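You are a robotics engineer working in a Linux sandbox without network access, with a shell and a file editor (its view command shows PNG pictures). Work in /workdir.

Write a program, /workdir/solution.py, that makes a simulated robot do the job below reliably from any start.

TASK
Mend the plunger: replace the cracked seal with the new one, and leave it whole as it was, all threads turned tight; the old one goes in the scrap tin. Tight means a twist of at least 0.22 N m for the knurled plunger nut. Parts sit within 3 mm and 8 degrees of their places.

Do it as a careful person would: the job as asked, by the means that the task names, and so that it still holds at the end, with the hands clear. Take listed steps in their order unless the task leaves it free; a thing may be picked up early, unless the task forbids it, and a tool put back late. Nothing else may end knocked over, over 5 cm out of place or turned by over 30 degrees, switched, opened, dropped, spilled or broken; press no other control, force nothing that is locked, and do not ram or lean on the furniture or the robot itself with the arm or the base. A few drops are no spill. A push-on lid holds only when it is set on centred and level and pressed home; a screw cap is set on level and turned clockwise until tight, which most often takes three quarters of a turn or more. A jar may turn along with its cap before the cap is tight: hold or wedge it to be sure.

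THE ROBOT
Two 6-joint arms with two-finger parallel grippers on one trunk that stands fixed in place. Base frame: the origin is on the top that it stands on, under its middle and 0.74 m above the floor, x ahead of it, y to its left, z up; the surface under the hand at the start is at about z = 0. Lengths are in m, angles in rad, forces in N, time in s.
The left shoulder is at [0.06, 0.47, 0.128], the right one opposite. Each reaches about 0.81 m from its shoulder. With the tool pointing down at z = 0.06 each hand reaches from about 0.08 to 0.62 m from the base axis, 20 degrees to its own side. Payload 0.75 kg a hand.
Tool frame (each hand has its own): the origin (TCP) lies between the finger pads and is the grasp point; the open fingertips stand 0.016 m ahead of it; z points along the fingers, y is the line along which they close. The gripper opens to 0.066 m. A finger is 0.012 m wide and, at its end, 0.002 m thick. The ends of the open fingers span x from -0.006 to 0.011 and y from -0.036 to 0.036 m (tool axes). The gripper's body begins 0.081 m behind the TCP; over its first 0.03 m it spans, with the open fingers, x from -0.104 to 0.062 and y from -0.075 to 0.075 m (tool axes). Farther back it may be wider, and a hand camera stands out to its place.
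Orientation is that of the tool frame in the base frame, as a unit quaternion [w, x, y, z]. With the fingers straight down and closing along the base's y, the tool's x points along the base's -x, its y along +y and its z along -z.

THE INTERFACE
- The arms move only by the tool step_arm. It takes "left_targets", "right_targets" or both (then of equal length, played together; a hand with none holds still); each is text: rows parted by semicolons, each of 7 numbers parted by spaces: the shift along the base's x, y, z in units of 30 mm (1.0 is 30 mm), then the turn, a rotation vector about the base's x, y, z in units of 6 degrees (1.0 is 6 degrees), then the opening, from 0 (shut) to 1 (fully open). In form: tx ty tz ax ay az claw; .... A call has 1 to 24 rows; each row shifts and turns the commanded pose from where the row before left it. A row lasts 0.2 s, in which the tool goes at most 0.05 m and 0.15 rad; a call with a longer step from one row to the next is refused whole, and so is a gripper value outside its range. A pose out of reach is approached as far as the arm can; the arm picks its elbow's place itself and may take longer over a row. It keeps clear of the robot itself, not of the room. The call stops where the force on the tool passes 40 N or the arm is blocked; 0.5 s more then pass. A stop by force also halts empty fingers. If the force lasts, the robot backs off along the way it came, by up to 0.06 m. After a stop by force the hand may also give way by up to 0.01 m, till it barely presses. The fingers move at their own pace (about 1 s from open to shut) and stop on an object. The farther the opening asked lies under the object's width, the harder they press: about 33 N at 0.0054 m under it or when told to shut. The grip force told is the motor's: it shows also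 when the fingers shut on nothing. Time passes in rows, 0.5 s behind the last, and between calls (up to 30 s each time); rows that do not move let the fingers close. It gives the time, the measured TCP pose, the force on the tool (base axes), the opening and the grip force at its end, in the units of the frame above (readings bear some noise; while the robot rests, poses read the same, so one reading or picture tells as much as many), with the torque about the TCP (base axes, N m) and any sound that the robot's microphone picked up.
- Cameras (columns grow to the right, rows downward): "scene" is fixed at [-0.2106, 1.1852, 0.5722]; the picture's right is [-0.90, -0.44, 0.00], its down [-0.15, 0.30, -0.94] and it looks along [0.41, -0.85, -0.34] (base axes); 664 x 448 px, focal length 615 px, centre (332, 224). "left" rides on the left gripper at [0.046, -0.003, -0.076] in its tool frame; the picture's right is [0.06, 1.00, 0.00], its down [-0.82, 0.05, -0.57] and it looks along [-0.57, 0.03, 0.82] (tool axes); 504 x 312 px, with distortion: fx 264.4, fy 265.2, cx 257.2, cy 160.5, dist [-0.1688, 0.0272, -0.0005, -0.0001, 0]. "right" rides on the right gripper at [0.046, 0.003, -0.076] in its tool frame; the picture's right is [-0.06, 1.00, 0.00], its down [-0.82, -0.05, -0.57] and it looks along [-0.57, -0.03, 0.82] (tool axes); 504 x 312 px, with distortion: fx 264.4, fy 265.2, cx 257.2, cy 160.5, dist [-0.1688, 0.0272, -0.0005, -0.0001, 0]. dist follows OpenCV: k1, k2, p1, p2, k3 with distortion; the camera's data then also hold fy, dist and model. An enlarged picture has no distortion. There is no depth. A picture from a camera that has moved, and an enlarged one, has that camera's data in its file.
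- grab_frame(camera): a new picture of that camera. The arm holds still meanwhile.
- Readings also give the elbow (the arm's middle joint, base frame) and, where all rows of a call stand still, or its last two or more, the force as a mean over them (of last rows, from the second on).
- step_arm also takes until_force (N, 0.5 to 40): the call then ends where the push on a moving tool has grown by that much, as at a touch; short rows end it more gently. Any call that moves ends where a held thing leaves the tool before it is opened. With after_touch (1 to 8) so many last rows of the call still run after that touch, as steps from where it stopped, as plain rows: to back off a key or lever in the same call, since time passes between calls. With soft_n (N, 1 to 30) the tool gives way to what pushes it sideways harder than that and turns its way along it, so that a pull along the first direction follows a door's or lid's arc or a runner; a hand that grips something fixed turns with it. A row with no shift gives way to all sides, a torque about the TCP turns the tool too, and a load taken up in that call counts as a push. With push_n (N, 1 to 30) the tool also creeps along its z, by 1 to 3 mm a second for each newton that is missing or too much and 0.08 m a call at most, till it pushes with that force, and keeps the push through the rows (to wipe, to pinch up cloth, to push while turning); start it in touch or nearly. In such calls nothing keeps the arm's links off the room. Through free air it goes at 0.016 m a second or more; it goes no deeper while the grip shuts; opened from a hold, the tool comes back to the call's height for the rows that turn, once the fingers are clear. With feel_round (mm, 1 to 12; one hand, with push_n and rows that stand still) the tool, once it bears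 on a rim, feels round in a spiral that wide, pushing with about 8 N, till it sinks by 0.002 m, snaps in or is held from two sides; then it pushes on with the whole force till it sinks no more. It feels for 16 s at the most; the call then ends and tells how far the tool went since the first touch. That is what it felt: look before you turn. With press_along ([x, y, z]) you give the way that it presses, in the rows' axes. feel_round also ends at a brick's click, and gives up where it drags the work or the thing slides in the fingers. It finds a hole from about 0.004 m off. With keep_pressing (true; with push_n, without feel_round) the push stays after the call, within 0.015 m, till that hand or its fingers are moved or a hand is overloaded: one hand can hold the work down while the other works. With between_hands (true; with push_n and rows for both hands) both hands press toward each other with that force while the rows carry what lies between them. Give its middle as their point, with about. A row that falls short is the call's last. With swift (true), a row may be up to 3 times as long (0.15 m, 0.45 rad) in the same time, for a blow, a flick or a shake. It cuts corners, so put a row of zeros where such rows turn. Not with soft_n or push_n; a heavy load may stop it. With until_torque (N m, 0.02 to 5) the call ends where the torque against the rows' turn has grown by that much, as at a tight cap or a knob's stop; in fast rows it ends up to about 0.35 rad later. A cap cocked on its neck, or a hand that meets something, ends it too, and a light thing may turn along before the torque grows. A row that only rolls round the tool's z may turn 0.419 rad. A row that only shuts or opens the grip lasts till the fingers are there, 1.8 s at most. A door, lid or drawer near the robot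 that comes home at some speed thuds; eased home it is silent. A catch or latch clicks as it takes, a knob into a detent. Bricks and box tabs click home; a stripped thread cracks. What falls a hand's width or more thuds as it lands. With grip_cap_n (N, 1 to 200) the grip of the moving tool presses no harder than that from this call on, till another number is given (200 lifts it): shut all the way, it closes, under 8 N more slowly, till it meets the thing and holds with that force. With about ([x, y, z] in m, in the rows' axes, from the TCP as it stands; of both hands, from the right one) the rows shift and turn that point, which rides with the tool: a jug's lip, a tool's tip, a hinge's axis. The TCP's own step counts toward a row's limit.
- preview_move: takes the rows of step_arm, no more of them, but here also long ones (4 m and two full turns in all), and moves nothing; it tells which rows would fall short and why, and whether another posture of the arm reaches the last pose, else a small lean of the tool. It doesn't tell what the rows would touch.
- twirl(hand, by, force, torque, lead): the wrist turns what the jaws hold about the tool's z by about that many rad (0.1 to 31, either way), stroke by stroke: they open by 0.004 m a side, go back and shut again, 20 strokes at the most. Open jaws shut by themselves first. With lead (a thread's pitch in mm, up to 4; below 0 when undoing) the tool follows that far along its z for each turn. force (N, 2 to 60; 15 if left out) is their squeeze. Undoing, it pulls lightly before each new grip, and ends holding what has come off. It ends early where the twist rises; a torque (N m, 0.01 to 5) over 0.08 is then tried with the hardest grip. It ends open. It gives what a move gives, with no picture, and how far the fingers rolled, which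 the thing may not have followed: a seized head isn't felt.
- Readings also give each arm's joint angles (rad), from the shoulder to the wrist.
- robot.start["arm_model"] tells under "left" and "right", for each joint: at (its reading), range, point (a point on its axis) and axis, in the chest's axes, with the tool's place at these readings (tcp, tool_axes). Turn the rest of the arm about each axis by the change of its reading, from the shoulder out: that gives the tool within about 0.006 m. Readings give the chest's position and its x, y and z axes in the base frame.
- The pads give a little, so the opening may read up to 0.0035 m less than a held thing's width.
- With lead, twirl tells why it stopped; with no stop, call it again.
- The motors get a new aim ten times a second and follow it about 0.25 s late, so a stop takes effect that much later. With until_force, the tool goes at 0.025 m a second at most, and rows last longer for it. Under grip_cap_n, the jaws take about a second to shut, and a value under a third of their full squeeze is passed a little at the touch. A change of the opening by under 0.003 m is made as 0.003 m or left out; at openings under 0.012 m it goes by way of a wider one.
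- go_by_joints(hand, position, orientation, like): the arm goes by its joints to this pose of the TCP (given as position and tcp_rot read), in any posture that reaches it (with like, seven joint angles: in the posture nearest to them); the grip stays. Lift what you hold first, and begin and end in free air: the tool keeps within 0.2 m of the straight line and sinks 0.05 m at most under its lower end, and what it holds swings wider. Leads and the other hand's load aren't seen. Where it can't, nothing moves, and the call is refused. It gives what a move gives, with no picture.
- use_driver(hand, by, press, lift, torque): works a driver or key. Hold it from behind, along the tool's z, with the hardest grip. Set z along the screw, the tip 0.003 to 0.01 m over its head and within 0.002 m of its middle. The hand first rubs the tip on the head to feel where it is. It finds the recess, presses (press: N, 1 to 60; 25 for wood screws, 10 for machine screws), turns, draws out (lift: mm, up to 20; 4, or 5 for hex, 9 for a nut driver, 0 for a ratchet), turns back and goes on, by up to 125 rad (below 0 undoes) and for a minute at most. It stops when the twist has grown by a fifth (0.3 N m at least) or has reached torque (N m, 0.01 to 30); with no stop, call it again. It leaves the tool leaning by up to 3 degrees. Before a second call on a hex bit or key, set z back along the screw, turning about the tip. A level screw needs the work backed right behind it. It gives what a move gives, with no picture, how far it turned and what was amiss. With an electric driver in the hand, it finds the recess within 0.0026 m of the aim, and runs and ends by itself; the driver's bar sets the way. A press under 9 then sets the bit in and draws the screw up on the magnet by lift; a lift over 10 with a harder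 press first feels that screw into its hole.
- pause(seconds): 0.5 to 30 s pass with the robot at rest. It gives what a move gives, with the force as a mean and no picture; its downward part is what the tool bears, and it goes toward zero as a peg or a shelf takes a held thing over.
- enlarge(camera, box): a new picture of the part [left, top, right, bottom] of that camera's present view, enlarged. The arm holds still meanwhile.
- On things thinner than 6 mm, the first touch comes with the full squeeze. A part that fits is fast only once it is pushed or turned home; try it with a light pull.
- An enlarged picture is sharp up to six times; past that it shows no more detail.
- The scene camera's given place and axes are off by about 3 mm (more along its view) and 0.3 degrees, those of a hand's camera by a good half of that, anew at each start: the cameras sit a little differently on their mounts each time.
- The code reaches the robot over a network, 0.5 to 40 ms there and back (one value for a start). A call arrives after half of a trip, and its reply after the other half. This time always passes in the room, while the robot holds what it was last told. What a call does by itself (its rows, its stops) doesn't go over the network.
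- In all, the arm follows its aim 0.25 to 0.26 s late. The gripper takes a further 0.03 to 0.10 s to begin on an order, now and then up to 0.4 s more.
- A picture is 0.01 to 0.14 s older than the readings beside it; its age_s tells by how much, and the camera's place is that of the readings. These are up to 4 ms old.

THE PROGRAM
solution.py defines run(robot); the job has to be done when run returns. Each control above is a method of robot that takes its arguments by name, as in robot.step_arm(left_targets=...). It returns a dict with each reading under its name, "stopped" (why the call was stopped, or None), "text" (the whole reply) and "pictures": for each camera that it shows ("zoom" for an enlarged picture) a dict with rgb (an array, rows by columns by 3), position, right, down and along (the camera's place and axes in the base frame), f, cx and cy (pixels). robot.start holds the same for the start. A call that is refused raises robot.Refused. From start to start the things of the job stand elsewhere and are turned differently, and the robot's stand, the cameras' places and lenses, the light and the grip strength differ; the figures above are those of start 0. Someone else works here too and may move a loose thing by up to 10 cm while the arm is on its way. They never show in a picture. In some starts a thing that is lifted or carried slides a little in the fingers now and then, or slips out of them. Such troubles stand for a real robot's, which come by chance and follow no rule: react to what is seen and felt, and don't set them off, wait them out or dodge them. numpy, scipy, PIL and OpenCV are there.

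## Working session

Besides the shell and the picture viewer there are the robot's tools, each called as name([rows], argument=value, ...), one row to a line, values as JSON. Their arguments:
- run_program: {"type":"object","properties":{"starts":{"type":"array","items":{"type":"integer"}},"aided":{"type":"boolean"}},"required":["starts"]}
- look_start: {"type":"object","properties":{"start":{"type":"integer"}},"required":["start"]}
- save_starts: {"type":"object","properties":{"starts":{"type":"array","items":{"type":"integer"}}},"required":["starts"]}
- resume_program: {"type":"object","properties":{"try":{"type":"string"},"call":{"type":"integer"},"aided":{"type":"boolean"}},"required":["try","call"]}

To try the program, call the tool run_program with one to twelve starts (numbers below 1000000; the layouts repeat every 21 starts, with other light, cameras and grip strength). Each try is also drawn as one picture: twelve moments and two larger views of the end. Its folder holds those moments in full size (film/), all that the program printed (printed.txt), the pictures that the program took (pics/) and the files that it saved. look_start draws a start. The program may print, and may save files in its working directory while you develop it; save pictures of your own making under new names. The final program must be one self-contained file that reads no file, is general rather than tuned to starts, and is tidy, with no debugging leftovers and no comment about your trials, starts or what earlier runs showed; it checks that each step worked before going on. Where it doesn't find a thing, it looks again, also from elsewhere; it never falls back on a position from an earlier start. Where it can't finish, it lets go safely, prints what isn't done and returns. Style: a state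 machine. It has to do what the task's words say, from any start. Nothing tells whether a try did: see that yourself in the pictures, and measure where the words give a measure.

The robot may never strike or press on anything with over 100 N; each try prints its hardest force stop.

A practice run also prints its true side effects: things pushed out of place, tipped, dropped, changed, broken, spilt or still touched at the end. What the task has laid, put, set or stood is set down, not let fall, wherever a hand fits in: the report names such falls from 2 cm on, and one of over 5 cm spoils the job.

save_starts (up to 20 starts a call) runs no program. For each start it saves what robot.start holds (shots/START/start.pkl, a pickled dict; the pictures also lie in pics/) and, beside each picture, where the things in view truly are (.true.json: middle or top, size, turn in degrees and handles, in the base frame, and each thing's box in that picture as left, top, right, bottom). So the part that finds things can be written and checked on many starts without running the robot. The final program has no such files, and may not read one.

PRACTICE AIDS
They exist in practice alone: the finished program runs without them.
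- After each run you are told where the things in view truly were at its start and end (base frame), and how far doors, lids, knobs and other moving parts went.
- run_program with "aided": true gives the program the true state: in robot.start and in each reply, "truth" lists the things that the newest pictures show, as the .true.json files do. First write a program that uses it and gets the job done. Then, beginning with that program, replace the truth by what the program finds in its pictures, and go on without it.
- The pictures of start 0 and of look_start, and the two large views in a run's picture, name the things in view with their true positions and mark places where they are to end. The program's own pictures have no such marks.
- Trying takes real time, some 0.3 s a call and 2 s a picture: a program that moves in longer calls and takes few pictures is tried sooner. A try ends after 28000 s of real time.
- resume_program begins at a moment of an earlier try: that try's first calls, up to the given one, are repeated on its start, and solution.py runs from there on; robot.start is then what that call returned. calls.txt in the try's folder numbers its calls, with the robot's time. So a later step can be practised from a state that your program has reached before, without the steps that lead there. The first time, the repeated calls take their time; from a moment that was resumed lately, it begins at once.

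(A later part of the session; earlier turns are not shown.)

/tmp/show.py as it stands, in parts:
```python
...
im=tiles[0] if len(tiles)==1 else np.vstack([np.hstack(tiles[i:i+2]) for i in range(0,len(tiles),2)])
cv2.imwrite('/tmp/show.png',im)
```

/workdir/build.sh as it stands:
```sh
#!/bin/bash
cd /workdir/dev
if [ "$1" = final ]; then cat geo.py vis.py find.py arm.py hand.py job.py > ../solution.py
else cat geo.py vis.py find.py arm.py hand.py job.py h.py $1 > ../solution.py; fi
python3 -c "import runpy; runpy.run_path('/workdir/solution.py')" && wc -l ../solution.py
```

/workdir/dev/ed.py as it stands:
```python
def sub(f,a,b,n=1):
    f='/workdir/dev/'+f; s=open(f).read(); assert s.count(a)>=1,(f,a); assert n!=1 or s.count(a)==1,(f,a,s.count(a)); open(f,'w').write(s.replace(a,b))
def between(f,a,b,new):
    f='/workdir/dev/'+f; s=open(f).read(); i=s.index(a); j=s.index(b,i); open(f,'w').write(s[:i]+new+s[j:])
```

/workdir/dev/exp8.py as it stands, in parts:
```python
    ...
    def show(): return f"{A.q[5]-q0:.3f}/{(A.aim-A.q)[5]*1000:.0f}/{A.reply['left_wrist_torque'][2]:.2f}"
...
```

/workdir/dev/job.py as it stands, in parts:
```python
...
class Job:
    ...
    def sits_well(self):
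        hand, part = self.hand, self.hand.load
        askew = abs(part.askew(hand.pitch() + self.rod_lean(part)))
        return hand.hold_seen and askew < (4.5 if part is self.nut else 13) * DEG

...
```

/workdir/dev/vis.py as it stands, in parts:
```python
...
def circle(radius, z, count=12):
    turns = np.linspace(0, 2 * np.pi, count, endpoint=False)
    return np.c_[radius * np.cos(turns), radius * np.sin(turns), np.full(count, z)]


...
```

```bash
cd /workdir; cat dev/h.py
```

```text
# ================================================================ DEV HARNESS
import pickle, os, time, sys
STATES='survey choose search undo_nut lift_off put_aside fetch thread_on tighten put_in_tin recover finish give_up'.split()
np.set_printoptions(precision=1, suppress=True, linewidth=200)
LOG=[]; OUT=[]; DEV=dict(calls=0,truth=[],t=0,state='',pic=None,cap=1400,job=None); CALLS=[]
class Cap(BaseException): pass
def say(*a):
    OUT.append(f"[{DEV['calls']} {DEV['t']:.0f}s] "+' '.join(str(x) for x in a))
class Spy:
    def __init__(s,robot): s.r=robot; s.start=robot.start; s.Refused=robot.Refused
    def __getattr__(s,n):
        def call(**k):
            if DEV['t']>DEV['cap']: raise Cap()
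            DEV['calls']+=1
            r=getattr(s.r,n)(**k)
            if r.get('pictures'): DEV['pic']=list(r['pictures'].values())[0]; DEV['truth']=r.get('truth') or []
            DEV['t']=r.get('time_s',DEV['t'])
            ex=[l for l in r['text'].split('\n') if 'ound' in l or 'stopped' in l]
            if ex and n!='enlarge' and n!='grab_frame': say('  !!',ex)
            j=DEV['job']
            if j and n=='step_arm':
                h=j.hand.name; CALLS.append(f"[{DEV['calls']} {DEV['t']:.0f}s] {sys._getframe(3).f_code.co_name} {h[0]} rows {k[h+'_targets'].count(';')+1 if h+'_targets' in k else 0} {np.array(r[h+'_position'])*1000} q{np.round(r[h+'_joint angles'],2).tolist()} F{np.array(r[h+'_contact_force'])} gap {r[h+'_finger_gap']*1000:.1f} trim{j.hand.trim*1000}")
            return r
        return call
def tr(*names):
    return ' '.join(f"{t['name'][-6:]}{[round(c*1000) for c in t['centre']]}"+(f"t{t['tilt']}/{t.get('yaw')}" if t['tilt'] else '') for t in DEV['truth'] if 'centre' in t and any(n in t['name'] for n in names) and 'size' in t)
def hook(cls,name,after):
    f=getattr(cls,name)
    def g(self,*a,**k):
        r=f(self,*a,**k); after(self,r,*a,**k); return r
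    g.__name__=name; setattr(cls,name,g)
_look=Hand.look
def look_(self,close=CLOSE):
    n=len(LOG); LOG.append(dict(tag=f"{DEV['state']} {DEV['calls']+1}",fits=[]))
    try: return _look(self,close)
    finally:
        p=dict(DEV['pic']); p['jpg']=cv2.imencode('.png',np.asarray(p.pop('rgb')))[1]
        LOG[n].update(pic=p,pose=self.pose,place=self.place(),gap=self.gap,mount=self.mount,truth=DEV['truth'],hand=self.name,hold=self.hold,load=self.load and self.load.name,stand=self.stand,q=self.q)
Hand.look=look_
_best=best_fit
def best_fit(view,shape,poses,*a,**k):
    f=_best(view,shape,poses,*a,**k); DEV['fit']=f
    if LOG and hasattr(f,'marks'): LOG[-1]['fits'].append(dict(px=f.marks[0].astype(np.float32),found=f.found,pose=f.pose,start=poses[0],support=f.support,who=sys._getframe(1).f_code.co_name))
    return f
def note_fit(f,who):
    DEV['fit']=f
    if LOG and f is not None and hasattr(f,'marks'): LOG[-1]['fits'].append(dict(px=f.marks[0].astype(np.float32),found=f.found,pose=f.pose,start=f.prior,support=getattr(f,'merit',f.support),who=who))
_fs=fit_shape
def fit_shape(*a):
    f=_fs(*a)
    if sys._getframe(2).f_code.co_name=='candidates' or sys._getframe(1).f_code.co_name=='candidates': note_fit(f,'')
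    return f
_acc=Job.accept
def acc_(j,v,p,f,least):
    r=_acc(j,v,p,f,least); note_fit(f,f'acc{least}'); DEV['m']=f.merit if f else 0; return r
Job.accept=acc_
def fs(): return f"s{DEV['fit'].support:.2f}/{DEV['fit'].count}" if DEV.get('fit') else 's-'
def ax(j): return j.stand()[:3,3]
def tl(T): return f"t{np.degrees(np.arccos(np.clip(T[2,2],-1,1))):.0f}/{np.degrees(np.arctan2(T[1,2],T[0,2])):.0f}"
def tool(T): return f"{T[:3,3]*1000} yaw {np.degrees(np.arctan2(-T[0,1],T[1,1])):.0f} lean {np.degrees(tilt_of(T[:3,:3]@FLIP,np.arctan2(-T[0,1],T[1,1]))):.0f}"
hook(Hand,'inspect',lambda h,r,v: say('   hold',h.hold_seen,h.hold[:3,3]*1000,f'p{h.pitch()/DEG:.1f}',fs(),'gap',h.gap))
hook(Job,'sight',lambda j,r,v: say('   sight',r,fs(),j.hand.stand[:2,3]*1000,'rise',round(j.hand.rise*1000,1),j.hand.offsets[3:]/DEG,*(['foot',(j.foot()-ax(j))*1000] if j.hand.load else []),tr('stand',j.part.name.split()[-1] if j.hand.load else 'zzz')))
hook(Job,'on_rod',lambda j,r,v,p: say('   on_rod',p.name,r,(p.pose[:3,3]-ax(j))*1000,fs()))
def loc_(j,r,v,p):
    LOG[-1].update(part=p.name,result=r,part_pose=p.pose); say('   locate',p.name,r,p.spot()*1000,tl(p.pose),f"m{DEV['m']:.2f}",tr(p.name.split()[-1]))
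hook(Job,'locate',loc_)
_loc=Job.locate
def loc2(j,v,p): LOG[-1].update(prior=p.pose); return _loc(j,v,p)
Job.locate=loc2
def cand_(j,r,v,p):
    LOG[-1].update(part=p.name,cands=r,others=[(o.name,o.pose) for o in j.loose() if o is not p and not o.lost],stack=[(o.name,o.height) for o in j.stack]); say('   candidates',p.name,[f"{T*1000}" for T in r],tr(p.name.split()[-1]))
hook(Job,'candidates',cand_)
def id_(j,r,v,p,s):
    LOG[-1].update(part=p.name,result=r,part_pose=p.pose,spot=s); say('   identify',p.name,r,s*1000,*([p.spot()*1000,tl(p.pose)] if r else []),f"m{DEV['m']:.2f}")
hook(Job,'identify',id_)
hook(Job,'plan_grip',lambda j,r,p,h: r[1] is not None and abs(r[1][2,2])>0.999 and r[0] is h or say('   plan_grip',r[0].name,None if r[1] is None else tool(r[1])))
hook(Job,'find_stand',lambda j,r: say('   find_stand',j.hand.name,j.hand.stand[:2,3]*1000,fs(),j.hand.offsets[3:]/DEG,round(j.hand.rise*1000,1),tr('stand')))
hook(Job,'find_tin',lambda j,r: say('   find_tin',j.tin[:2,3]*1000,tr('tin')))
hook(Job,'sight_tin',lambda j,r,*a: say('   sight_tin',r,fs(),DEV['fit'].doubt[:2]*1000,None if j.tin is None else j.tin[:2,3]*1000,tr('tin')))
_sd=Job.set_down
def sd_(j,rest):
    p=j.hand.load; say('   rest',p.shape.spot(rest)*1000,tl(rest),'tool',tool(j.hand.carrying(rest)),'room',round(j.room_at(p.shape.spot(rest),p)*1000)); _sd(j,rest)
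Job.set_down=sd_
hook(Job,'slip_over',lambda j,r: say('   slip_over',r,(j.foot()-ax(j))*1000,j.hand.lead()*1000))
hook(Job,'start_nut',lambda j,r: say('   start_nut',r,(j.foot()-ax(j))*1000))
hook(Job,'pull_tight',lambda j,r: say('   pull_tight',r))
hook(Hand,'take',lambda h,r,p: say('   take',p.name,h.hold[:3,3]*1000,f'p{h.pitch()/DEG:.0f}',h.gap,h.reply[h.name+'_finger_force']))
_rel=Hand.release
def rel_(h):
    say('   release',h.load.name,h.load.shape.spot(h.place()@h.hold)*1000,tl(h.place()@h.hold),'lead',h.lead()*1000); _rel(h)
Hand.release=rel_
hook(Arm,'roll',lambda h,r,*a,**k: h.gap<.04 and say('   roll',round(h.q[5],2),'T',r[h.name+'_wrist_torque'][2],h.place()[:3,3]*1000))
_settle=Arm.settle
def settle_(h,goal,*a,**k):
    m=h.miss(goal)[:3]*1000; c=DEV['calls']; _settle(h,goal,*a,**k); say('   settle',m,'->',h.miss(goal)[:3]*1000,DEV['calls']-c)
Arm.settle=settle_
def freeze(o,memo):
    if isinstance(o,Spy): return ('@robot',)
    if isinstance(o,Shape): return ('@shape',[k for k,v in globals().items() if v is o][0])
    if isinstance(o,(Job,Hand,Part,Table)):
        if id(o) in memo: return ('@ref',id(o))
        memo[id(o)]=1; return ('@obj',id(o),type(o).__name__,{k:freeze(v,memo) for k,v in o.__dict__.items() if k!='reply'})
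    if isinstance(o,list): return [freeze(v,memo) for v in o]
    return o
def thaw(o,memo,robot):
    if isinstance(o,list): return [thaw(v,memo,robot) for v in o]
    if isinstance(o,tuple) and o and isinstance(o[0],str):
        if o[0]=='@robot': return robot
        if o[0]=='@shape': return globals()[o[1]]
        if o[0]=='@ref': return memo[o[1]]
        if o[0]=='@obj':
            x=memo[o[1]]=object.__new__(globals()[o[2]]); x.__dict__.update({k:thaw(v,memo,robot) for k,v in o[3].items()}); return x
    return o
CK={}
def state_wrap(name):
    f=getattr(Job,name)
    def g(self):
        DEV['state']=name
        if name!='choose':
            CK[DEV['calls']]=pickle.dumps((name,freeze(self,{}))); say(name.upper(),self.part and self.part.name)
        try: return f(self)
        except Exception as e: say('SETBACK',repr(e)); raise
    g.__name__=name; setattr(Job,name,g)
for _n in STATES: state_wrap(_n)
def run(robot):
    spy=Spy(robot); t0=time.process_time()
    try:
        if 'scene' in robot.start.get('pictures',{}) and robot.start.get('time_s',0)==0:
            job=Job(spy); state=job.survey; pickle.dump(robot.start,open('start.pkl','wb'))
        else:
            d,c=open('/workdir/dev/resume.txt').read().split(); DEV['calls']=int(c)
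            spy.start=pickle.load(open(f'/workdir/runs/{d}/start.pkl','rb')); pickle.dump(spy.start,open('start.pkl','wb'))
            name,fz=pickle.loads(pickle.load(open(f'/workdir/runs/{d}/ck.pkl','rb'))[int(c)]); job=thaw(fz,{},spy); state=getattr(job,name)
        DEV['job']=job
        if 'experiment' in globals(): experiment(job,state)
        else: job.run(state)
    except Cap: print('CAPPED'); say('CAPPED')
    finally:
        pickle.dump(LOG,open('log.pkl','wb')); pickle.dump(CK,open('ck.pkl','wb')); open('out.txt','w').write('\n'.join(OUT)+'\n'); open('moves.txt','w').write('\n'.join(CALLS)+'\n')
        print('cpu',round(time.process_time()-t0),'looks',len(LOG))
```

```bash
cd /workdir; grep -n "FETCH nut" runs/023_start144/out.txt | head; awk '/FETCH nut/{f=1} f' runs/023_start144/out.txt | grep -v "roll" | head -90 | cut -c1-190
```

```text
177:[297 340s] FETCH nut
193:[323 366s] FETCH nut
212:[351 392s] FETCH nut
228:[377 416s] FETCH nut
[297 340s] FETCH nut
[300 344s]    locate nut True [215.8 113.2   0.1] t0/-64 m0.83 
[302 347s]    settle [-1.5  1.8 -5.8] -> [-1.  -0.5 -0.1] 1
[303 348s]    take nut [ 2.1 -0.  18.6] p-0 0.0331 33.0
[305 349s]    hold True [ 2.2  0.3 18.3] p-2.3 s0.96/131 gap 0.0331
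[305 349s] THREAD_ON nut
[307 352s]    hold True [ 2.4  0.2 18. ] p-2.8 s0.97/131 gap 0.0331
[307 352s]    sight True s0.88/390 [393.4  60.5] rise -1.0 [0.2 0.5 0.1] foot [ -3.5   2.8 141.9] 
[314 357s]    settle [-1.8  2.5 -3.2] -> [ 0.3 -0.1 -0.6] 6
[315 357s]    hold True [ 1.4  0.2 18.1] p-4.5 s1.00/131 gap 0.0331
[315 357s]    sight True s0.87/399 [393.2  60.7] rise -1.0 [0.  0.7 0.1] foot [  0.3  -0.4 134.6] 
[315 357s] PUT_ASIDE nut
[317 360s]    hold True [ 1.3  0.2 18. ] p-2.1 s0.91/132 gap 0.0331
[317 360s]    rest [180.  54.   0.] t0/0 tool [179.9  53.3  18. ] yaw -74 lean 2 room 64
[319 363s]    release nut [179.8  53.5   0.5] t1/161 lead [-2.  0. -0.  4. -0. -2.]
[323 366s]    locate nut True [180.1  54.    0.4] t0/-100 m0.91 
[323 366s] FETCH nut
[325 368s]    locate nut True [179.8  53.9  -0.2] t0/-91 m0.90 
[327 371s]    settle [-0.9  2.4 -3. ] -> [ 0.1 -0.4  0.6] 1
[328 372s]    take nut [ 1.3 -0.  18.5] p1 0.0331 33.2
[330 373s]    hold True [ 1.   0.2 17.8] p0.3 s0.95/133 gap 0.0331
[330 373s] THREAD_ON nut
[332 376s]    hold True [ 1.1  0.2 18. ] p-2.2 s0.96/132 gap 0.0331
[332 376s]    sight True s0.87/387 [393.4  61. ] rise -1.2 [0.2 0.6 0.1] foot [ -0.5   3.7 142.6] 
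[337 380s]    settle [-0.5  1.3  6.9] -> [-0.2  0.2 -1. ] 4
[338 380s]    hold True [ 1.9  0.2 18. ] p-4.4 s0.98/131 gap 0.0331
[338 380s]    sight True s0.90/396 [393.1  60.4] rise -0.9 [0.1 0.7 0.1] foot [  0.1   1.1 135. ] 
[342 383s]    settle [-0.4 -0.6 -1. ] -> [0.4 0.3 0. ] 4
[343 383s]    hold True [ 1.9  0.2 17.9] p-4.5 s0.96/131 gap 0.0331
[343 383s]    sight True s0.88/405 [393.1  60.7] rise -1.0 [-0.   0.6  0.1] foot [ -0.4  -0.2 133.9] 
[343 383s] PUT_ASIDE nut
[345 386s]    hold True [ 1.8  0.2 18.1] p-4.3 s0.97/131 gap 0.0331
[345 386s]    rest [156. 114.   0.] t0/0 tool [155.8 113.5  18.2] yaw -75 lean 4 room 52
[347 389s]    release nut [155.9 113.3   0.5] t0/-160 lead [-1. -0.  0.  2. -1. -3.]
[351 392s]    locate nut True [156.2 114.5   0.6] t0/-103 m0.88 
[351 392s] FETCH nut
[353 394s]    locate nut True [155.9 113.9   0.3] t0/-93 m0.91 
[355 397s]    settle [-1.7  3.3 -6.1] -> [-0.2  0.4  1.2] 1
[356 398s]    take nut [ 2.8  0.  17.7] p0 0.0331 32.8
[358 399s]    hold True [ 2.5  0.2 17.5] p-0.3 s0.95/133 gap 0.0331
[358 399s] THREAD_ON nut
[360 402s]    hold True [ 2.5  0.2 17.7] p-2.6 s0.96/131 gap 0.0331
[360 402s]    sight True s0.88/384 [392.9  60.8] rise -0.8 [0.2 0.6 0.1] foot [ -1.7   1.4 144.8] 
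[368 408s]    settle [-0.9  0.9  6.5] -> [0.8 0.5 0.5] 7
[369 408s]    hold True [ 3.1  0.2 17.5] p-5.0 s0.98/130 gap 0.0331
[369 408s]    sight True s0.89/384 [393.   60.6] rise -1.0 [0.1 0.5 0.1] foot [ -1.7   0.3 133.5] 
[369 408s] PUT_ASIDE nut
[371 411s]    hold True [ 3.   0.2 17.7] p-4.7 s0.96/130 gap 0.0331
[371 411s]    rest [228. 102.   0.] t0/0 tool [228.4 100.5  17.9] yaw -65 lean 5 room 66
[373 413s]    release nut [228.6 100.5   0.5] t1/121 lead [ 0.  0. -0.  2.  4. -5.]
[377 416s]    locate nut True [228.6 100.8   0.3] t0/-79 m0.90 
[377 416s] FETCH nut
[379 418s]    locate nut True [228.5 100.7   0.1] t0/-82 m0.91 
[381 421s]    settle [ 0.4  2.3 -1.8] -> [ 0.6 -1.   1.7] 1
[382 422s]    take nut [ 1.1  0.  17.7] p0 0.0331 33.5
[384 423s]    hold True [ 0.9  0.2 17.3] p0.6 s0.96/132 gap 0.0331
[384 423s] THREAD_ON nut
[386 426s]    hold True [ 1.   0.2 17.6] p-1.6 s0.97/132 gap 0.0331
[386 426s]    sight True s0.88/386 [393.2  60.8] rise -0.9 [0.3 0.5 0.1] foot [ -1.6   0.7 141.8] 
[390 429s]    settle [-0.5  0.8  7.1] -> [-0.1 -0.4 -0.8] 3
[391 429s]    hold True [ 1.4  0.2 17.4] p-3.3 s0.98/131 gap 0.0331
[391 429s]    sight True s0.89/389 [393.1  60.7] rise -1.1 [0.2 0.5 0.1] foot [ -0.2   1.2 134.8] 
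[398 435s]    settle [-0.  -0.8 -0.7] -> [-0.1 -0.1  0.6] 7
[399 435s]    hold True [ 1.4  0.2 17.4] p-3.4 s0.96/131 gap 0.0331
[399 435s]    sight True s0.89/402 [393.3  60.5] rise -1.1 [0.1 0.5 0.1] foot [ -0.1   0.3 133.5] 
[401 437s]    hold True [ 1.5  0.2 17.4] p-3.6 s0.97/131 gap 0.0331
[401 437s]    sight True s0.86/350 [393.6  60.4] rise -0.7 [-0.3  0.3  0.1] foot [  0.3  -0.9 135.8] 
[405 440s]    settle [ 1.  -0.6 -3.7] -> [-0.2 -0.3 -0.3] 4
[409 447s]    hold True [ 0.4  0.2 18.5] p-2.0 s0.92/130 gap 0.0322
[409 447s]    sight True s0.80/343 [394.3  60.4] rise -0.1 [-0.2  0.2  0.1] foot [  0.3  -0.7 126.4] 
[409 447s]    start_nut True [  0.3  -0.7 126.4]
[409 447s]    release nut [394.7  59.8 126.3] t1/45 lead [-2.7  6.1  9.6  7.6  1.3 -0.1]
[410 448s] TIGHTEN nut
[413 452s]    sight True s0.86/397 [394.3  60.1] rise -0.8 [-0.1  0.1  0.1] 
[413 452s]    on_rod nut True [  0.1  -0.5 125.9] s0.93/147
[416 455s]    settle [-0.7 -1.9 -2.1] -> [ 0.1 -0.2  0.1] 3
[417 456s]    take nut [ 0.5 -0.  13.5] p-0 0.0329 32.8
[420 461s]    pull_tight False
[420 461s]    release nut [394.2  59.6 124.3] t0/125 lead [  0.2 -11.1  -0.9   0.    2.6  10. ]
[424 466s]    sight True s0.83/390 [394.3  59.9] rise -0.9 [-0.1  0.1  0.1] 
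[424 466s]    on_rod nut True [ -0.   -0.5 123.8] s0.95/147
[428 469s]    settle [ 1.  -0.8  0.6] -> [ 0.1  0.4 -0.3] 4
[429 470s]    take nut [ 0.  -0.  13.8] p0 0.033 32.4
[432 475s]    pull_tight False
[432 475s]    release nut [392.8  60.5 121.3] t1/-29 lead [ -1.2  16.8   4.1  -0.1 -11.3   9. ]
[436 480s]    sight True s0.85/394 [394.5  59.8] rise -0.7 [-0.1  0.1  0.1] 
[436 480s]    on_rod nut True [  0.1  -0.5 122.2] s0.92/147
[440 483s]    settle [-1.7 -0.3  1.7] -> [-0.  -0.6 -0.2] 4
[441 485s]    take nut [ 0.9 -0.  14.2] p-0 0.033 32.7
[444 489s]    pull_tight False
```

```bash
cd /workdir; for d in runs/02[23]*; do echo -n "$(basename $d): "; awk '/FETCH nut/{f=1} /TIGHTEN/{f=0} f' $d/out.txt | grep -E "hold|start_nut|PUT_ASIDE" | sed -E 's/.* (p-?[0-9.]+) .*/\1/; s/.*start_nut (True|False).*/[\1]/; s/.*PUT_ASIDE.*/<P>/' | tr '\n' ' '; echo; done
```

```text
022_start105: p-2.0 p-3.1 p-3.2 p-4.0 p-2.9 [True] 
022_start107: p0.1 p-0.2 p-0.3 p0.2 p-1.9 [True] 
022_start109: p-0.1 p-0.6 p-2.9 p-3.1 p-2.0 [True] 
022_start111: p-0.1 p-2.7 p-2.9 p-3.1 p-5.2 [True] 
022_start113: p-0.0 p-2.2 p-2.3 p-2.3 p-2.3 p-2.1 [True] 
022_start114: p-0.0 p-0.1 p-0.1 p-2.8 p-2.7 [True] 
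022_start116: p0.0 p-2.3 p-2.4 p-2.5 p-1.7 [True] 
022_start118: p0.1 p-0.1 p-2.4 p-2.8 p-1.6 [True] 
022_start120: p0.1 p-0.6 p-0.3 p-2.6 p-4.3 [True] 
022_start122: p-0.4 p-0.5 p-0.4 p-3.1 p-2.0 [True] 
022_start124: p-0.6 p-3.0 p-3.0 p-3.4 p-1.8 [True] 
022_start125: p-0.9 p-3.2 p-3.4 p-3.8 p-3.1 [True] 
023_start111: p-0.3 p-0.5 p-2.5 p-2.4 p-2.8 [True] 
023_start127: p0.4 p-1.9 p-2.0 p-1.8 p-3.3 [True] 
023_start129: p1.1 p-1.4 p-1.7 p-1.7 p-4.3 [True] 
023_start131: p-1.5 p-1.5 p-1.3 p-4.2 p-3.0 [True] 
023_start133: p-0.4 p-1.5 p-3.0 p-3.0 p-3.0 p-3.0 p-3.6 p-3.4 [True] 
023_start136: p0.3 p-2.5 p-2.2 p-2.3 p-2.0 [True] 
023_start138: p0.1 p-2.4 p-2.4 p-2.5 p-2.2 [True] 
023_start140: p-0.3 p-2.6 p-4.4 p-4.6 <P> p-1.9 p0.8 p0.8 p0.9 p1.0 p-1.1 [True] 
023_start142: p-0.6 p-1.0 p-1.0 p-0.9 p-0.7 p-0.5 [True] 
023_start144: p-2.3 p-2.8 p-4.5 <P> p-2.1 p0.3 p-2.2 p-4.4 p-4.5 <P> p-4.3 p-0.3 p-2.6 p-5.0 <P> p-4.7 p0.6 p-1.6 p-3.3 p-3.4 p-3.6 p-2.0 [True] 
023_start146: p0.3 p-2.3 p-4.5 p-4.6 <P> p-1.7 p0.4 p-2.1 p-2.3 p-2.3 p-2.0 p-1.9 [True] 
023_start153: p-0.1 p-2.5 p-2.8 p-2.8 p-5.4 [True] 
```

```bash
cd /workdir; for d in runs/02[01]*; do echo "$(basename $d): "; awk '/THREAD_ON nut/{f=1} /TIGHTEN|PUT_ASIDE|RECOVER/{f=0} f' $d/out.txt | grep -E "hold|sight|start_nut" | sed -E 's/.*hold.* (p-?[0-9.]+) .*/\1/; s/.*start_nut (True|False).*/[\1]/; s/.*PUT_ASIDE.*/<P>/; s/.*sight.*(nut.*)/\1;/' | tr '\n' ' '; echo; done | cut -c1-600
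```

```text
020_start0: 
p0.6 nut[397, 118, 153]t1/-50.0; p0.6 nut[397, 113, 139]; p0.6 nut[398, 111, 141]t2/108.0; p-1.9 nut[397, 114, 133]; [True] 
020_start11: 
p-0.0 nut[388, 153, 150]t180/83.0; p-2.8 nut[390, 152, 142]t179/83.0; p-2.9 nut[392, 149, 143]t180/-116.0; p-1.7 nut[390, 150, 127]t175/-74.0; p0.4 nut[386, 150, 152]t1/77.0; p0.4 nut[389, 152, 141]t1/77.0; p-2.7 nut[390, 151, 142]t1/-121.0; p-5.3 nut[389, 151, 133]; [True] 
020_start14: 
p-0.7 nut[381, 99, 158]t1/-25.0; p-2.9 nut[383, 99, 138]t1/-29.0; p-4.6 nut[383, 99, 141]t1/-29.0; p-2.2 nut[380, 101, 149]; p-2.7 nut[383, 99, 141]t1/-32.0; p-3.0 nut[386, 95, 145]t2/128.0; p-4.5 nut[383, 99, 133]; [True] 
020_start17: 

020_start2: 
p0.1 nut[387, 65, 149]t180/114.0; p0.1 nut[389, 64, 142]t180/114.0; p-0.0 nut[392, 60, 143]t180/-85.0; p-3.3 nut[389, 65, 125]t180/-45.0; p-2.3 nut[387, 64, 144]; p-2.6 nut[388, 64, 141]t1/-36.0; p-2.9 nut[388, 62, 143]t2/124.0; p-2.6 nut[387, 65, 133]; [True] 
020_start4: 
p-0.4 nut[397, 111, 157]t1/-1.0; p-0.4 nut[396, 109, 143]t1/-2.0; p-0.3 nut[397, 109, 143]t1/-1.0; p-0.7 nut[401, 103, 143]t1/157.0; p-0.5 nut[397, 110, 133]; [True] 
020_start7: 
p-2.5 nut[407, 79, 148]; p-2.6 nut[407, 81, 141]t2/-74.0; p-2.9 nut[409, 76, 141]t2/84.0; p-2.0 nut[408, 82, 133]; [True] 
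020_start9: 

021_start12: 
p-2.6 nut[377, 122, 154]; p-2.9 nut[382, 123, 142]t3/155.0; p-2.9 nut[381, 123, 142]t3/155.0; p-2.9 nut[381, 121, 142]t2/-45.0; p-2.1 nut[381, 123, 133]; [True] 
021_start15: 
p-0.0 nut[398, 143, 151]t180/-124.0; p-2.3 nut[399, 143, 140]t179/-124.0; p-2.6 nut[403, 138, 142]t179/37.0; p-2.1 nut[399, 144, 125]t177/83.0; p-2.1 nut[397, 143, 152]t3/-148.0; p-2.1 nut[400, 144, 142]t3/-147.0; p-2.1 nut[399, 143, 142]t3/-147.0; p-2.2 nut[401, 140, 141]t2/13.0; p-4.2 nut[399, 144, 133]; [True] 
021_start16: 

021_start18: 
p-3.0 nut[393, 62, 148]t1/156.0; p-3.3 nut[394, 61, 144]t1/156.0; p-3.4 nut[396, 58, 142]t7/-39.0; p-2.2 nut[393, 60, 133]; [True] 
021_start20: 
p-0.2 nut[409, 188, 149]; p-0.2 nut[409, 185, 141]t1/52.0; p-2.8 nut[409, 183, 142]t1/-149.0; p-4.2 nut[409, 186, 133]; [True] 
021_start3: 
p-1.7 nut[401, 123, 150]t1/154.0; p-2.1 nut[402, 125, 141]t2/154.0; p-2.0 nut[402, 124, 141]t2/154.0; p-2.3 nut[404, 120, 140]t1/-46.0; p-4.9 nut[403, 125, 134]; [True] 
021_start5: 
p-2.0 nut[363, 99, 150]; p-2.5 nut[362, 97, 141]t3/-178.0; p-2.1 nut[362, 98, 140]t2/-17.0; p-1.0 nut[363, 96, 133]; [True] 
021_start9: 
p0.2 nut[409, 145, 151]t1/-16.0; p0.1 nut[408, 141, 141]t1/-16.0; p-2.9 nut[411, 136, 142]; p-5.3 nut[407, 142, 133]; [True] 
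```

```bash
cd /workdir; cat dev/vis.py
```

```text
# ---------------------------------------------------------------- shapes

def circle(radius, z, count=12):
    turns = np.linspace(0, 2 * np.pi, count, endpoint=False)
    return np.c_[radius * np.cos(turns), radius * np.sin(turns), np.full(count, z)]


class Shape:
    """Edges and solids of a thing in its own frame (given in mm; z up from its foot).

    A mirrored shape looks the same upside down; on its side it lies at the tilt given as lying.
    """

    def __init__(self, rings=(), circles=(), sides=(), lines=(), mirrored=False, lying=90 * DEG):
        self.rings = np.array(rings, float).reshape(-1, 4) * MM
        self.circles = np.array(circles, float).reshape(-1, 2) * MM
        self.sides = np.array(sides, float).reshape(-1, 3) * MM
        self.lines = np.array(lines, float).reshape(-1, 2, 3) * MM
        self.mirrored, self.lying = mirrored, lying

    def plus(self, other, height):
        both = Shape()
        both.rings = np.vstack([self.rings, other.rings + [0, 0, height, height]])
        both.circles = np.vstack([self.circles, other.circles + [0, height]])
        both.sides = np.vstack([self.sides, other.sides + [0, height, height]])
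        both.lines = np.vstack([self.lines, other.lines + [0, 0, height]])
        return both

    def radius(self):
        return float(self.circles[:, 0].max())

    def height(self):
        return float(self.circles[:, 1].max())

    def hull(self):
        return np.vstack([circle(radius * 1.02, z) for radius, z in self.circles])

    def core(self):
        """Points inside the solids."""
        return np.vstack([circle(inner + (outer - inner) * out, low + (high - low) * up)
                          for inner, outer, low, high in self.rings for out in (0.3, 0.7) for up in (0.15, 0.85)])

    def spot(self, pose):
        """The point of the ground under the middle of the shape when it lies at this pose."""
        return np.r_[apply(pose, UP * self.height() / 2)[:2], apply(pose, self.hull())[:, 2].min()]

    def resting(self, spot, rotation):
        return frame(spot - self.spot(frame(rotation=rotation)), rotation)

    def inverted(self, pose):
        return pose @ frame(UP * self.height(), FLIP)

    def levelled(self, pose):
        """The pose laid flat about the shape's middle, if it is near that."""
        if abs(pose[2, 2]) < np.cos(14 * DEG):
            return pose
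        middle = UP * self.height() / 2
        return frame(apply(pose, middle), swing(pose[:3, 2], UP * pose[2, 2]) @ pose[:3, :3]) @ frame(-middle)

    def attitudes(self, sight):
        """The rotations in which the shape can rest, where they differ and show its hole along this line of sight."""
        turn = 180 if self.mirrored else 360
        poses = [(0, 0)] + [(yaw, 20 * DEG) for yaw in range(0, 360, 60)]
        poses += [(yaw, tilt + np.pi) for yaw, tilt in poses if not self.mirrored]
        poses += [(yaw, self.lying) for yaw in range(0, turn, 12)]
        rotations = [turned(yaw * DEG, tilt) for yaw, tilt in poses]
        return [rotation for rotation in rotations if abs(rotation[:, 2] @ unit(sight)) > 0.25]

    def edges(self, eye):
        """Points on the edges, their tangents and the number of the edge that each lies on."""
        points, tangents = [], []
        for radius, z in self.circles:
            points.append(circle(radius, z, int(16 + radius * 2000)))
            tangents.append(np.cross(UP, points[-1]) / radius)
        lines = list(self.lines)
        reach, bearing = np.hypot(eye[0], eye[1]), np.arctan2(eye[1], eye[0])
        for radius, low, high in self.sides:
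            if reach > radius * 1.15:
                for a in bearing + np.array([-1, 1]) * np.arccos(radius / reach):
                    x, y = radius * np.cos(a), radius * np.sin(a)
                    lines.append(np.array([[x, y, low], [x, y, high]]))
        for start, end in lines:
            count = int(np.clip(np.linalg.norm(end - start) / 0.0025, 3, 40))
            points.append(start + np.outer((np.arange(count) + 0.5) / count, end - start))
            tangents.append(np.tile(unit(end - start), (count, 1)))
        numbers = np.repeat(np.arange(len(points)), [len(p) for p in points])
        return np.vstack(points), np.vstack(tangents), numbers

    def hides(self, points, eye, grow=-0.4 * MM):
        """Which points lie behind the solids (rings: inner and outer radius, foot, top)."""
        ray = eye - points
        rise = np.where(np.abs(ray[:, 2]) < 1e-9, 1e-9, ray[:, 2])
        a = (ray[:, :2] ** 2).sum(1) + 1e-12
        b = (ray[:, :2] * points[:, :2]).sum(1)
        c = (points[:, :2] ** 2).sum(1)
        hidden = np.zeros(len(points), bool)
        for inner, outer, low, high in self.rings:
            ends = np.stack([low - grow - points[:, 2], high + grow - points[:, 2]]) / rise
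            t0, t1 = np.maximum(ends.min(0), 0), np.minimum(ends.max(0), 1)
            nearest = np.clip(-b / a, t0, np.maximum(t0, t1))
            least, first, last = (a * t * t + 2 * b * t + c for t in (nearest, t0, t1))
            hidden |= ((t1 > t0) & (least < (outer + grow) ** 2)
                       & (np.maximum(first, last) > max(inner - grow, 0) ** 2 * (inner > 0)))
        return hidden


def square(half, z, gap):
    ends = half - gap
    return ([[(-ends, s, z), (ends, s, z)] for s in (-half, half)]
            + [[(s, -ends, z), (s, ends, z)] for s in (-half, half)])


LABEL = ([[(-44, y, 15.6), (44, y, 15.6)] for y in (-45.2, -59.5)]
         + [[(x, -47, 15.6), (x, -58, 15.6)] for x in (-45.1, 45.1)])
STAND = Shape(rings=[(0, 23, 16, 34), (0, 16, 34, 48), (0, 21.5, 48.5, 55.5), (0, 7.7, 56, 128.3)],
              circles=[(21.7, 55.6), (21.7, 48.3), (6.7, 129), (23.1, 16)],
              sides=[(23.1, 17, 32), (7.8, 58, 108), (7.95, 113, 127)], lines=square(69.4, 13.6, 6) + LABEL)
SEAL = Shape(rings=[(8.3, 25, 0, 4), (22, 25.2, 3, 14)],
             circles=[(25.5, 15.3), (22.4, 14), (20.5, 4), (8.3, 4), (8.2, 0.3), (24.7, 0)])
SPACER = Shape(rings=[(8.3, 19.5, 0.4, 25.6)], sides=[(20, 2, 24)], mirrored=True,
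               circles=[(20, 25.2), (20, 0.6), (9.1, 26), (9.1, 0), (8.3, 24.8), (8.3, 1.2)])
FOLLOWER = Shape(rings=[(8.3, 19.7, 0, 10), (8.3, 13.7, 10, 24.6)], sides=[(14, 12, 24), (20, 1, 9)],
                 circles=[(20, 9.7), (20, 0.3), (14, 24.5), (8.3, 25), (8.3, 1)], lying=112 * DEG)
NUT = Shape(rings=[(8.3, 16.4, 0.4, 15.6)], sides=[(16.8, 2, 14)], mirrored=True,
            circles=[(16.8, 15.5), (16.8, 0.4), (9.3, 16), (9.3, 0), (8.3, 14.6), (8.3, 1.4)])
TIN = Shape(lines=square(64, 34.5, 14))


def finger_edges(gap):
    lines = []
    for side in (-1, 1):
        y = side * gap / 2 / MM
        lines += [[(8.2, y, 15.5), (-0.6, y, 15.5)], [(-1.5, y, 14), (-7.1, y, -16.5)],
                  [(9, y + side * 3, 14), (13, y + side * 13, -8.5)]]
    return Shape(lines=lines)


def finger_hull(gap, side):
    corners = np.array([(9, 0, 15.5), (-1.5, 0, 15.5), (9, 2.5, 15.5), (-1.5, 2.5, 15.5),
                        (-14, 0, -55), (18, 0, -55), (-14, 60, -55), (18, 32, -41), (18, 60, -55)]) * MM
    return (corners + [0, gap / 2, 0]) * [1, side, 1]


# ---------------------------------------------------------------- pictures

class View:
    """One picture with its lens, and a mask of the pixels that show the room."""

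    def __init__(self, picture):
        self.rgb = np.asarray(picture["rgb"])
        self.height, self.width = self.rgb.shape[:2]
        self.focal = np.array([picture["f"], picture.get("fy", picture["f"])], float)
        self.centre = np.array([picture["cx"], picture["cy"]], float) - 0.5
        self.dist = np.array(picture.get("dist", np.zeros(5)), float)
        across, along = unit(picture["right"]), unit(picture["along"])
        down = unit(np.cross(along, across))
        self.pose = frame(picture["position"], np.stack([np.cross(down, along), down, along], 1))
        self.smooth = cv2.GaussianBlur(self.rgb.astype(np.float32), (0, 0), 0.8)
        mix = np.array([[1 / 3, 1 / 3, 1 / 3], [1, -1, 0], [0.5, 0.5, -1]], np.float32)
        self.tones = (np.sqrt(self.smooth + 6) * 20) @ mix.T
        self.hues = np.log((self.smooth[..., [0, 2]] + 4) / (self.smooth[..., [1]] + 4))
        self.free = np.ones((self.height, self.width), np.uint8)
        self.eye = self.pose

    def pixels(self, points):
        """Pixels of points in the camera's frame."""
        depth = np.maximum(points[..., 2], 1e-3)
        x, y = points[..., 0] / depth, points[..., 1] / depth
        k1, k2, p1, p2, k3 = self.dist
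        rr = np.minimum(x * x + y * y, 4.0)
        radial = 1 + rr * (k1 + rr * (k2 + rr * k3))
        bent = np.stack([x * radial + 2 * p1 * x * y + p2 * (rr + 2 * x * x),
                         y * radial + 2 * p2 * x * y + p1 * (rr + 2 * y * y)], -1)
        return bent * self.focal + self.centre

    def sample(self, image, pixels):
        pixels = np.clip(pixels, -1e4, 1e4).astype(np.float32)
        flat = pixels if pixels.ndim == 3 else pixels[None]
        found = cv2.remap(image, flat, None, cv2.INTER_LINEAR, borderMode=cv2.BORDER_REPLICATE)
        return found if pixels.ndim == 3 else found[0]

    def contrast(self, pixels, directions):
        ahead, behind = (self.sample(self.tones, pixels + step * directions) for step in (1.5, -1.5))
        return np.linalg.norm(ahead - behind, axis=-1)

    def shows(self, pixels, margin=2):
        u, v = np.moveaxis(np.rint(np.clip(pixels, -1e4, 1e4)).astype(int), -1, 0)
        inside = (u >= margin) & (u < self.width - margin) & (v >= margin) & (v < self.height - margin)
        return inside & (self.free[np.clip(v, 0, self.height - 1), np.clip(u, 0, self.width - 1)] > 0)

    def box(self, point, size):
        """The part of the picture that shows a ball of this size (m) round a point of the room."""
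        local = apply(inv(self.eye), point)
        whole = np.array([self.width, self.height])
        half = whole * min(0.5, size / 2 * self.focal[1] / local[2] / self.height)
        middle = np.clip(self.pixels(local), half, whole - half)
        return np.rint(np.r_[middle - half, middle + half]).astype(int).tolist()

    def cover(self, corners, margin):
        """Masks the convex body with these corners (camera's frame)."""
        steps = np.linspace(0, 1, 6)[:, None, None, None]
        points = (corners[:, None] * steps + corners[None] * (1 - steps)).reshape(-1, 3)
        hull = cv2.convexHull(np.clip(self.pixels(points), -3000, 3000).astype(np.int32))
        cv2.fillConvexPoly(self.free, hull, 0)
        cv2.polylines(self.free, [hull], True, 0, int(2 * margin + 1))


class Fit:
    """A shape's pose in the camera's frame, fitted to the picture's edges.

    The pose given is the prior; spread holds its standard deviations: shifts along and
    turns about the shape's own axes, the turns being taken about the pivot.
    """

    def __init__(self, view, shape, pose, spread, reach, pivot=(0, 0, 0), screens=()):
        self.view, self.shape, self.screens = view, shape, screens
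        self.prior, self.pivot = pose, np.asarray(pivot, float)
        self.spread = np.asarray(spread, float)
        self.change = np.zeros(6)
        fine = 1.5 + 0.002 * view.focal[0]
        for width in np.geomspace(max(reach, fine), fine, 5):
            self.step(width)
        self.pose = self.moved(self.change)

    def moved(self, change):
        turn = rot(change[3:])
        return self.prior @ frame(change[:3] + self.pivot - turn @ self.pivot, turn)

    def step(self, width):
        view, pose = self.view, self.moved(self.change)
        points, pixels, normals, numbers = outline(view, self.shape, pose, self.screens)
        self.count, self.support, self.doubt = len(points), 0.0, self.spread
        if len(points) < 8:
            return
        offsets, strength = edge_peaks(view, pixels, normals, width * 1.6)
        rows, start = np.arange(len(points)), self.change.copy()

        def across(change):
            return ((view.pixels(apply(self.moved(change), points)) - pixels) * normals).sum(1)

        slopes = np.stack([across(start + e * 1e-5) for e in np.eye(6)], 1) / 1e-5 * self.spread
        for sigma in width * np.array([0.8, 0.6, 0.45, 0.35]):
            gaps = offsets - (slopes @ ((self.change - start) / self.spread))[:, None]
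            likely = strength * np.exp(-0.5 * (gaps / sigma) ** 2)
            best = likely.argmax(1)
            weight = likely[rows, best] / (likely.sum(1) + 0.15) / (2.5 * sigma) ** 2
            normal = (slopes.T * weight) @ slopes + np.eye(6)
            pull = slopes.T @ (weight * gaps[rows, best]) - self.change / self.spread
            self.change = self.change + np.linalg.solve(normal, pull) * self.spread
        self.found = (np.abs(gaps[rows, best]) < 2 * sigma) & (strength[rows, best] > 0.15)
        self.support = float(self.found.mean())
        self.doubt = np.sqrt(np.diag(np.linalg.inv(normal))) * self.spread
        self.marks = pixels, normals, gaps[rows, best], numbers
        self.edges = pixels + offsets[rows, best, None] * normals, normals


class PartFit(Fit):
    """The fit of a loose part.

    Its merit (0 to 1) tells how well its edges run with the picture's on all sides; edges that
    all run one way, like the grain of wood, have none.
    """

    def __init__(self, view, shape, pose):
        self.pose, self.merit, self.evidence = inv(view.eye) @ pose, 0.0, -np.inf
        scale, flat = view.focal[0] / self.pose[2, 3], abs(pose[2, 2]) > 0.99
        spread = [4 * MM] * 3 + [0.04 if flat else 0.1] * 2 + [1e-5]
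        for reach in (2.5 * MM, 1.5 * MM):
            super().__init__(view, shape, self.pose, spread, reach * scale, UP * shape.height() / 2)
        self.place = view.eye @ self.pose
        if self.count < 30:
            return
        pixels, normals = self.edges
        aside = normals[:, ::-1] * [1, -1]
        across, along = (sum(view.contrast(pixels + k * aside, way) ** 2 for k in (-2, 0, 2))
                         for way in (normals, aside))
        spots = pixels @ [1, 1j]
        weights = shares(spots, 2 * MM * scale)
        agreed = weights * (self.found & (across > 3 * along))
        sides = np.cos(np.angle(spots - np.average(spots, weights=weights))[:, None] - np.arange(8) * np.pi / 4) > 0.7
        by_side = agreed @ sides / (weights @ sides + 0.02 * weights.sum())
        both_ways = np.linalg.eigvalsh((normals.T * agreed) @ normals)[0] / weights.sum()
        self.merit = (0.6 * agreed.sum() / weights.sum() + 0.4 * np.sort(by_side)[:3].mean()) * min(1, 10 * both_ways)
        propped = not flat and abs(pose[2, 2]) > 0.8
        self.evidence = (self.merit - (0.47 if propped else 0.4)) * np.sqrt(weights.sum())


def shares(spots, size):
    """Weights by which points (complex numbers) that crowd together count as one edge."""
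    return 1 / np.exp(-0.5 * (np.abs(spots[:, None] - spots) / size) ** 2).sum(1)


def outline(view, shape, pose, screens=()):
    """The visible edge points of a shape at a pose, with their pixels and normals."""
    eye = inv(pose)[:3, 3]
    points, tangents, numbers = shape.edges(eye)
    placed = apply(pose, points)
    pixels = view.pixels(placed)
    keep = view.shows(pixels) & (placed[:, 2] > 0.01) & ~shape.hides(points, eye)
    for screen, screen_pose in screens:
        back = inv(screen_pose)
        keep &= ~screen.hides(apply(back, placed), back[:3, 3], 1.0 * MM)
    ahead = unit(view.pixels(apply(pose, points[keep] + tangents[keep] * 1e-4)) - pixels[keep])
    return points[keep], pixels[keep], ahead[:, ::-1] * [1, -1], numbers[keep]


def edge_peaks(view, pixels, normals, reach):
    """Along each normal: where the colour changes most (to a part of a pixel) and how much (0 to 1)."""
    steps = np.arange(-int(reach) - 3, int(reach) + 4.0)
    grid = pixels[:, None] + steps[None, :, None] * normals[:, None]
    aside = (normals[:, ::-1] * [1, -1])[:, None] * 1.5
    profile = sum(view.sample(view.tones, grid + k * aside) for k in (-1, 0, 1)) / 3
    change = np.linalg.norm(profile[:, 2:] - profile[:, :-2], axis=2)
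    before, here, after = change[:, :-2], change[:, 1:-1], change[:, 2:]
    peak = (here >= before) & (here > after) & view.shows(grid[:, 2:-2], 1)
    nudge = np.clip(0.5 * (before - after) / np.minimum(before - 2 * here + after, -1e-6), -0.5, 0.5)
    return steps[2:-2] + nudge, peak * here ** 2 / (here ** 2 + 14.0 ** 2)


def slide(view, shape, pose, reach, screens=()):
    """Shifts a pose so that its edges lie best on the picture's, within reach (columns, rows)."""
    points, pixels, normals, _ = outline(view, shape, pose, screens)
    if len(pixels) < 8:
        return 0.0, pose
    spans = [np.arange(-int(far / 1.5), int(far / 1.5) + 1) * 1.5 for far in reach]
    shifts = np.stack(np.meshgrid(*spans), -1).reshape(-1, 2)
    some = slice(None, None, 1 + len(pixels) // 250)
    spots, normals = pixels[None, some] + shifts[:, None], normals[some]
    change = view.contrast(spots, normals)
    scores = (change ** 2 / (change ** 2 + 20.0 ** 2) * view.shows(spots)).mean(1)
    depth = np.median(apply(pose, points)[:, 2])
    return scores.max(), frame(np.r_[shifts[scores.argmax()] / view.focal * depth, 0]) @ pose


def best_fit(view, shape, poses, spread, reach, pivot=(0, 0, 0), screens=()):
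    """The best fit that starts from the first pose as it is, or from any slid by up to reach (angles)."""
    fits = [Fit(view, shape, poses[0], spread, 0.015 * view.focal[0], pivot, screens)]
    if fits[0].support < 0.85 or fits[0].count < 60:
        slid = [slide(view, shape, pose, np.asarray(reach) * view.focal, screens) for pose in poses]
        slid.sort(key=lambda found: -found[0])
        fits += [Fit(view, shape, pose, spread, wide * view.focal[0], pivot, screens)
                 for _, pose in slid[:3] for wide in (0.012, 0.028)]
    most = max(fit.count for fit in fits)
    return max(fits, key=lambda fit: fit.support * (fit.count > 0.6 * most))
```

```bash
cd /workdir; cat /tmp/show.py; python3 - <<'E'
import pickle,cv2,numpy as np
L=pickle.load(open('runs/023_start144/log.pkl','rb'))
sel=[l for l in L if l.get('load')=='nut' and int(l['tag'].split()[-1]) in (330,332,338,343,345,305,307,315,317)]
ims=[]
for l in sel:
    im=cv2.imdecode(l['pic']['jpg'],1)[...,::-1].copy()
    f=[f for f in l['fits'] if f['who']=='inspect'][-1]
    px=f['px']; c=np.array([im.shape[1]*0.5,px[:,1].mean()])
    print(l['tag'],im.shape,px.mean(0))
    x0,y0=int(im.shape[1]/2-130),150
    crop=cv2.resize(im[y0:y0+260,x0:x0+260],None,fx=2,fy=2,interpolation=cv2.INTER_CUBIC)
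    for p,ok in zip(px,f['found']): cv2.circle(crop,(int((p[0]-x0+.5)*2),int((p[1]-y0+.5)*2)),1,(0,255,0) if ok else (0,0,255),-1)
    cv2.putText(crop,l['tag'],(5,20),0,0.6,(0,255,255),2)
    ims.append(crop)
h=min(i.shape[0] for i in ims)
ims=[i[:h] for i in ims]
cv2.imwrite('/tmp/show.png',np.vstack([np.hstack(ims[i:i+3]) for i in range(0,9,3)]))
E
```

```text
import pickle,sys,cv2,numpy as np
d=sys.argv[1]; L=pickle.load(open(f'/workdir/runs/{d}/log.pkl','rb'))
want=[int(a) for a in sys.argv[2:]]
tiles=[]
for e in L:
    c=int(e['tag'].split()[-1])
    if c not in want or 'pic' not in e: continue
    im=cv2.imdecode(e['pic']['jpg'],1)[...,::-1].copy()
    s=640/im.shape[1]; im=cv2.resize(im,None,fx=s,fy=s)
    cols=[(0,255,0),(255,255,0),(0,255,255),(255,0,255)]
    for i,f in enumerate(e['fits']):
        for p,ok in zip(f['px'],f['found']):
            cv2.circle(im,(int((p[0]+.5)*s),int((p[1]+.5)*s)),1,cols[i%4] if ok else (0,0,255),-1)
    cv2.putText(im,e['tag']+' '+' '.join(f"{f['who']}{f['support']:.2f}" for f in e['fits']),(4,14),0,0.45,(255,255,255),1)
    tiles.append(cv2.resize(im,(640,396)))
if len(tiles)%2 and len(tiles)>1: tiles.append(tiles[0]*0)
im=tiles[0] if len(tiles)==1 else np.vstack([np.hstack(tiles[i:i+2]) for i in range(0,len(tiles),2)])
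cv2.imwrite('/tmp/show.png',im)
fetch 305 (313, 504, 3) [264.91068 219.44368]
thread_on 307 (313, 504, 3) [264.8634 219.5537]
thread_on 315 (313, 504, 3) [263.7972  224.21582]
put_aside 317 (313, 504, 3) [263.99265 223.27177]
fetch 330 (313, 504, 3) [264.61124 222.48587]
thread_on 332 (313, 504, 3) [263.95493 223.98898]
thread_on 338 (313, 504, 3) [263.88226 222.74106]
thread_on 343 (313, 504, 3) [263.8812 222.7825]
put_aside 345 (313, 504, 3) [263.9408  222.70166]
```

View /tmp/show.png

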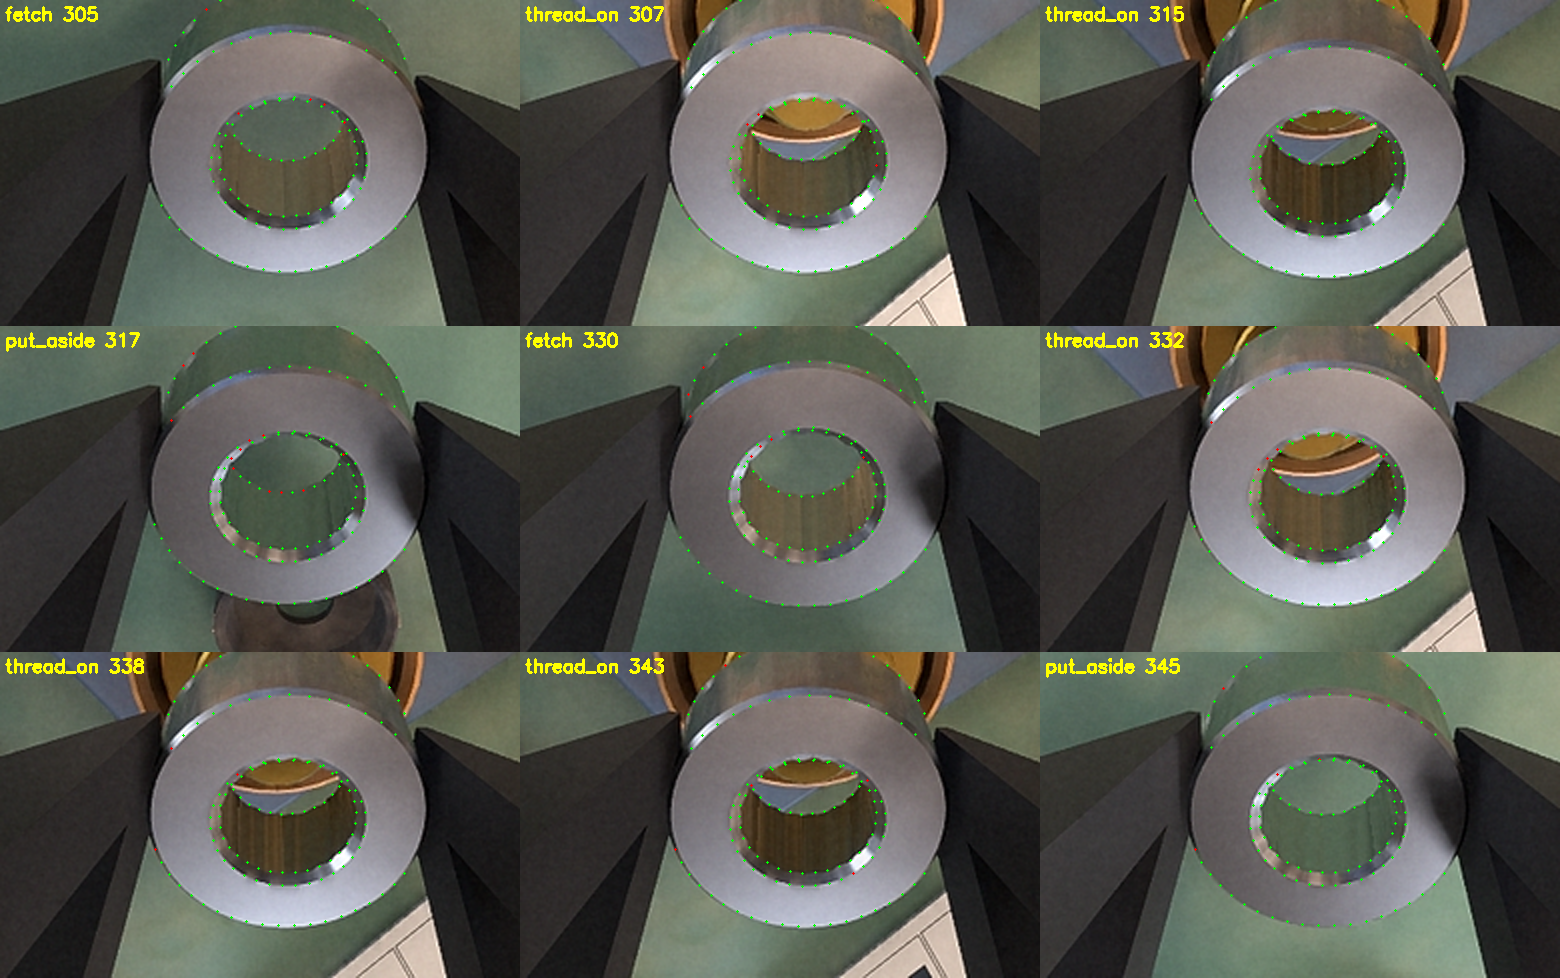

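```bash
cd /workdir/dev; python3 - <<'E'
from ed import *
sub('job.py','(4.5 if part is self.nut else 13)','(5.8 if part is self.nut else 13)')
E
cd ..; ./build.sh
```

```text
1879 ../solution.py
```

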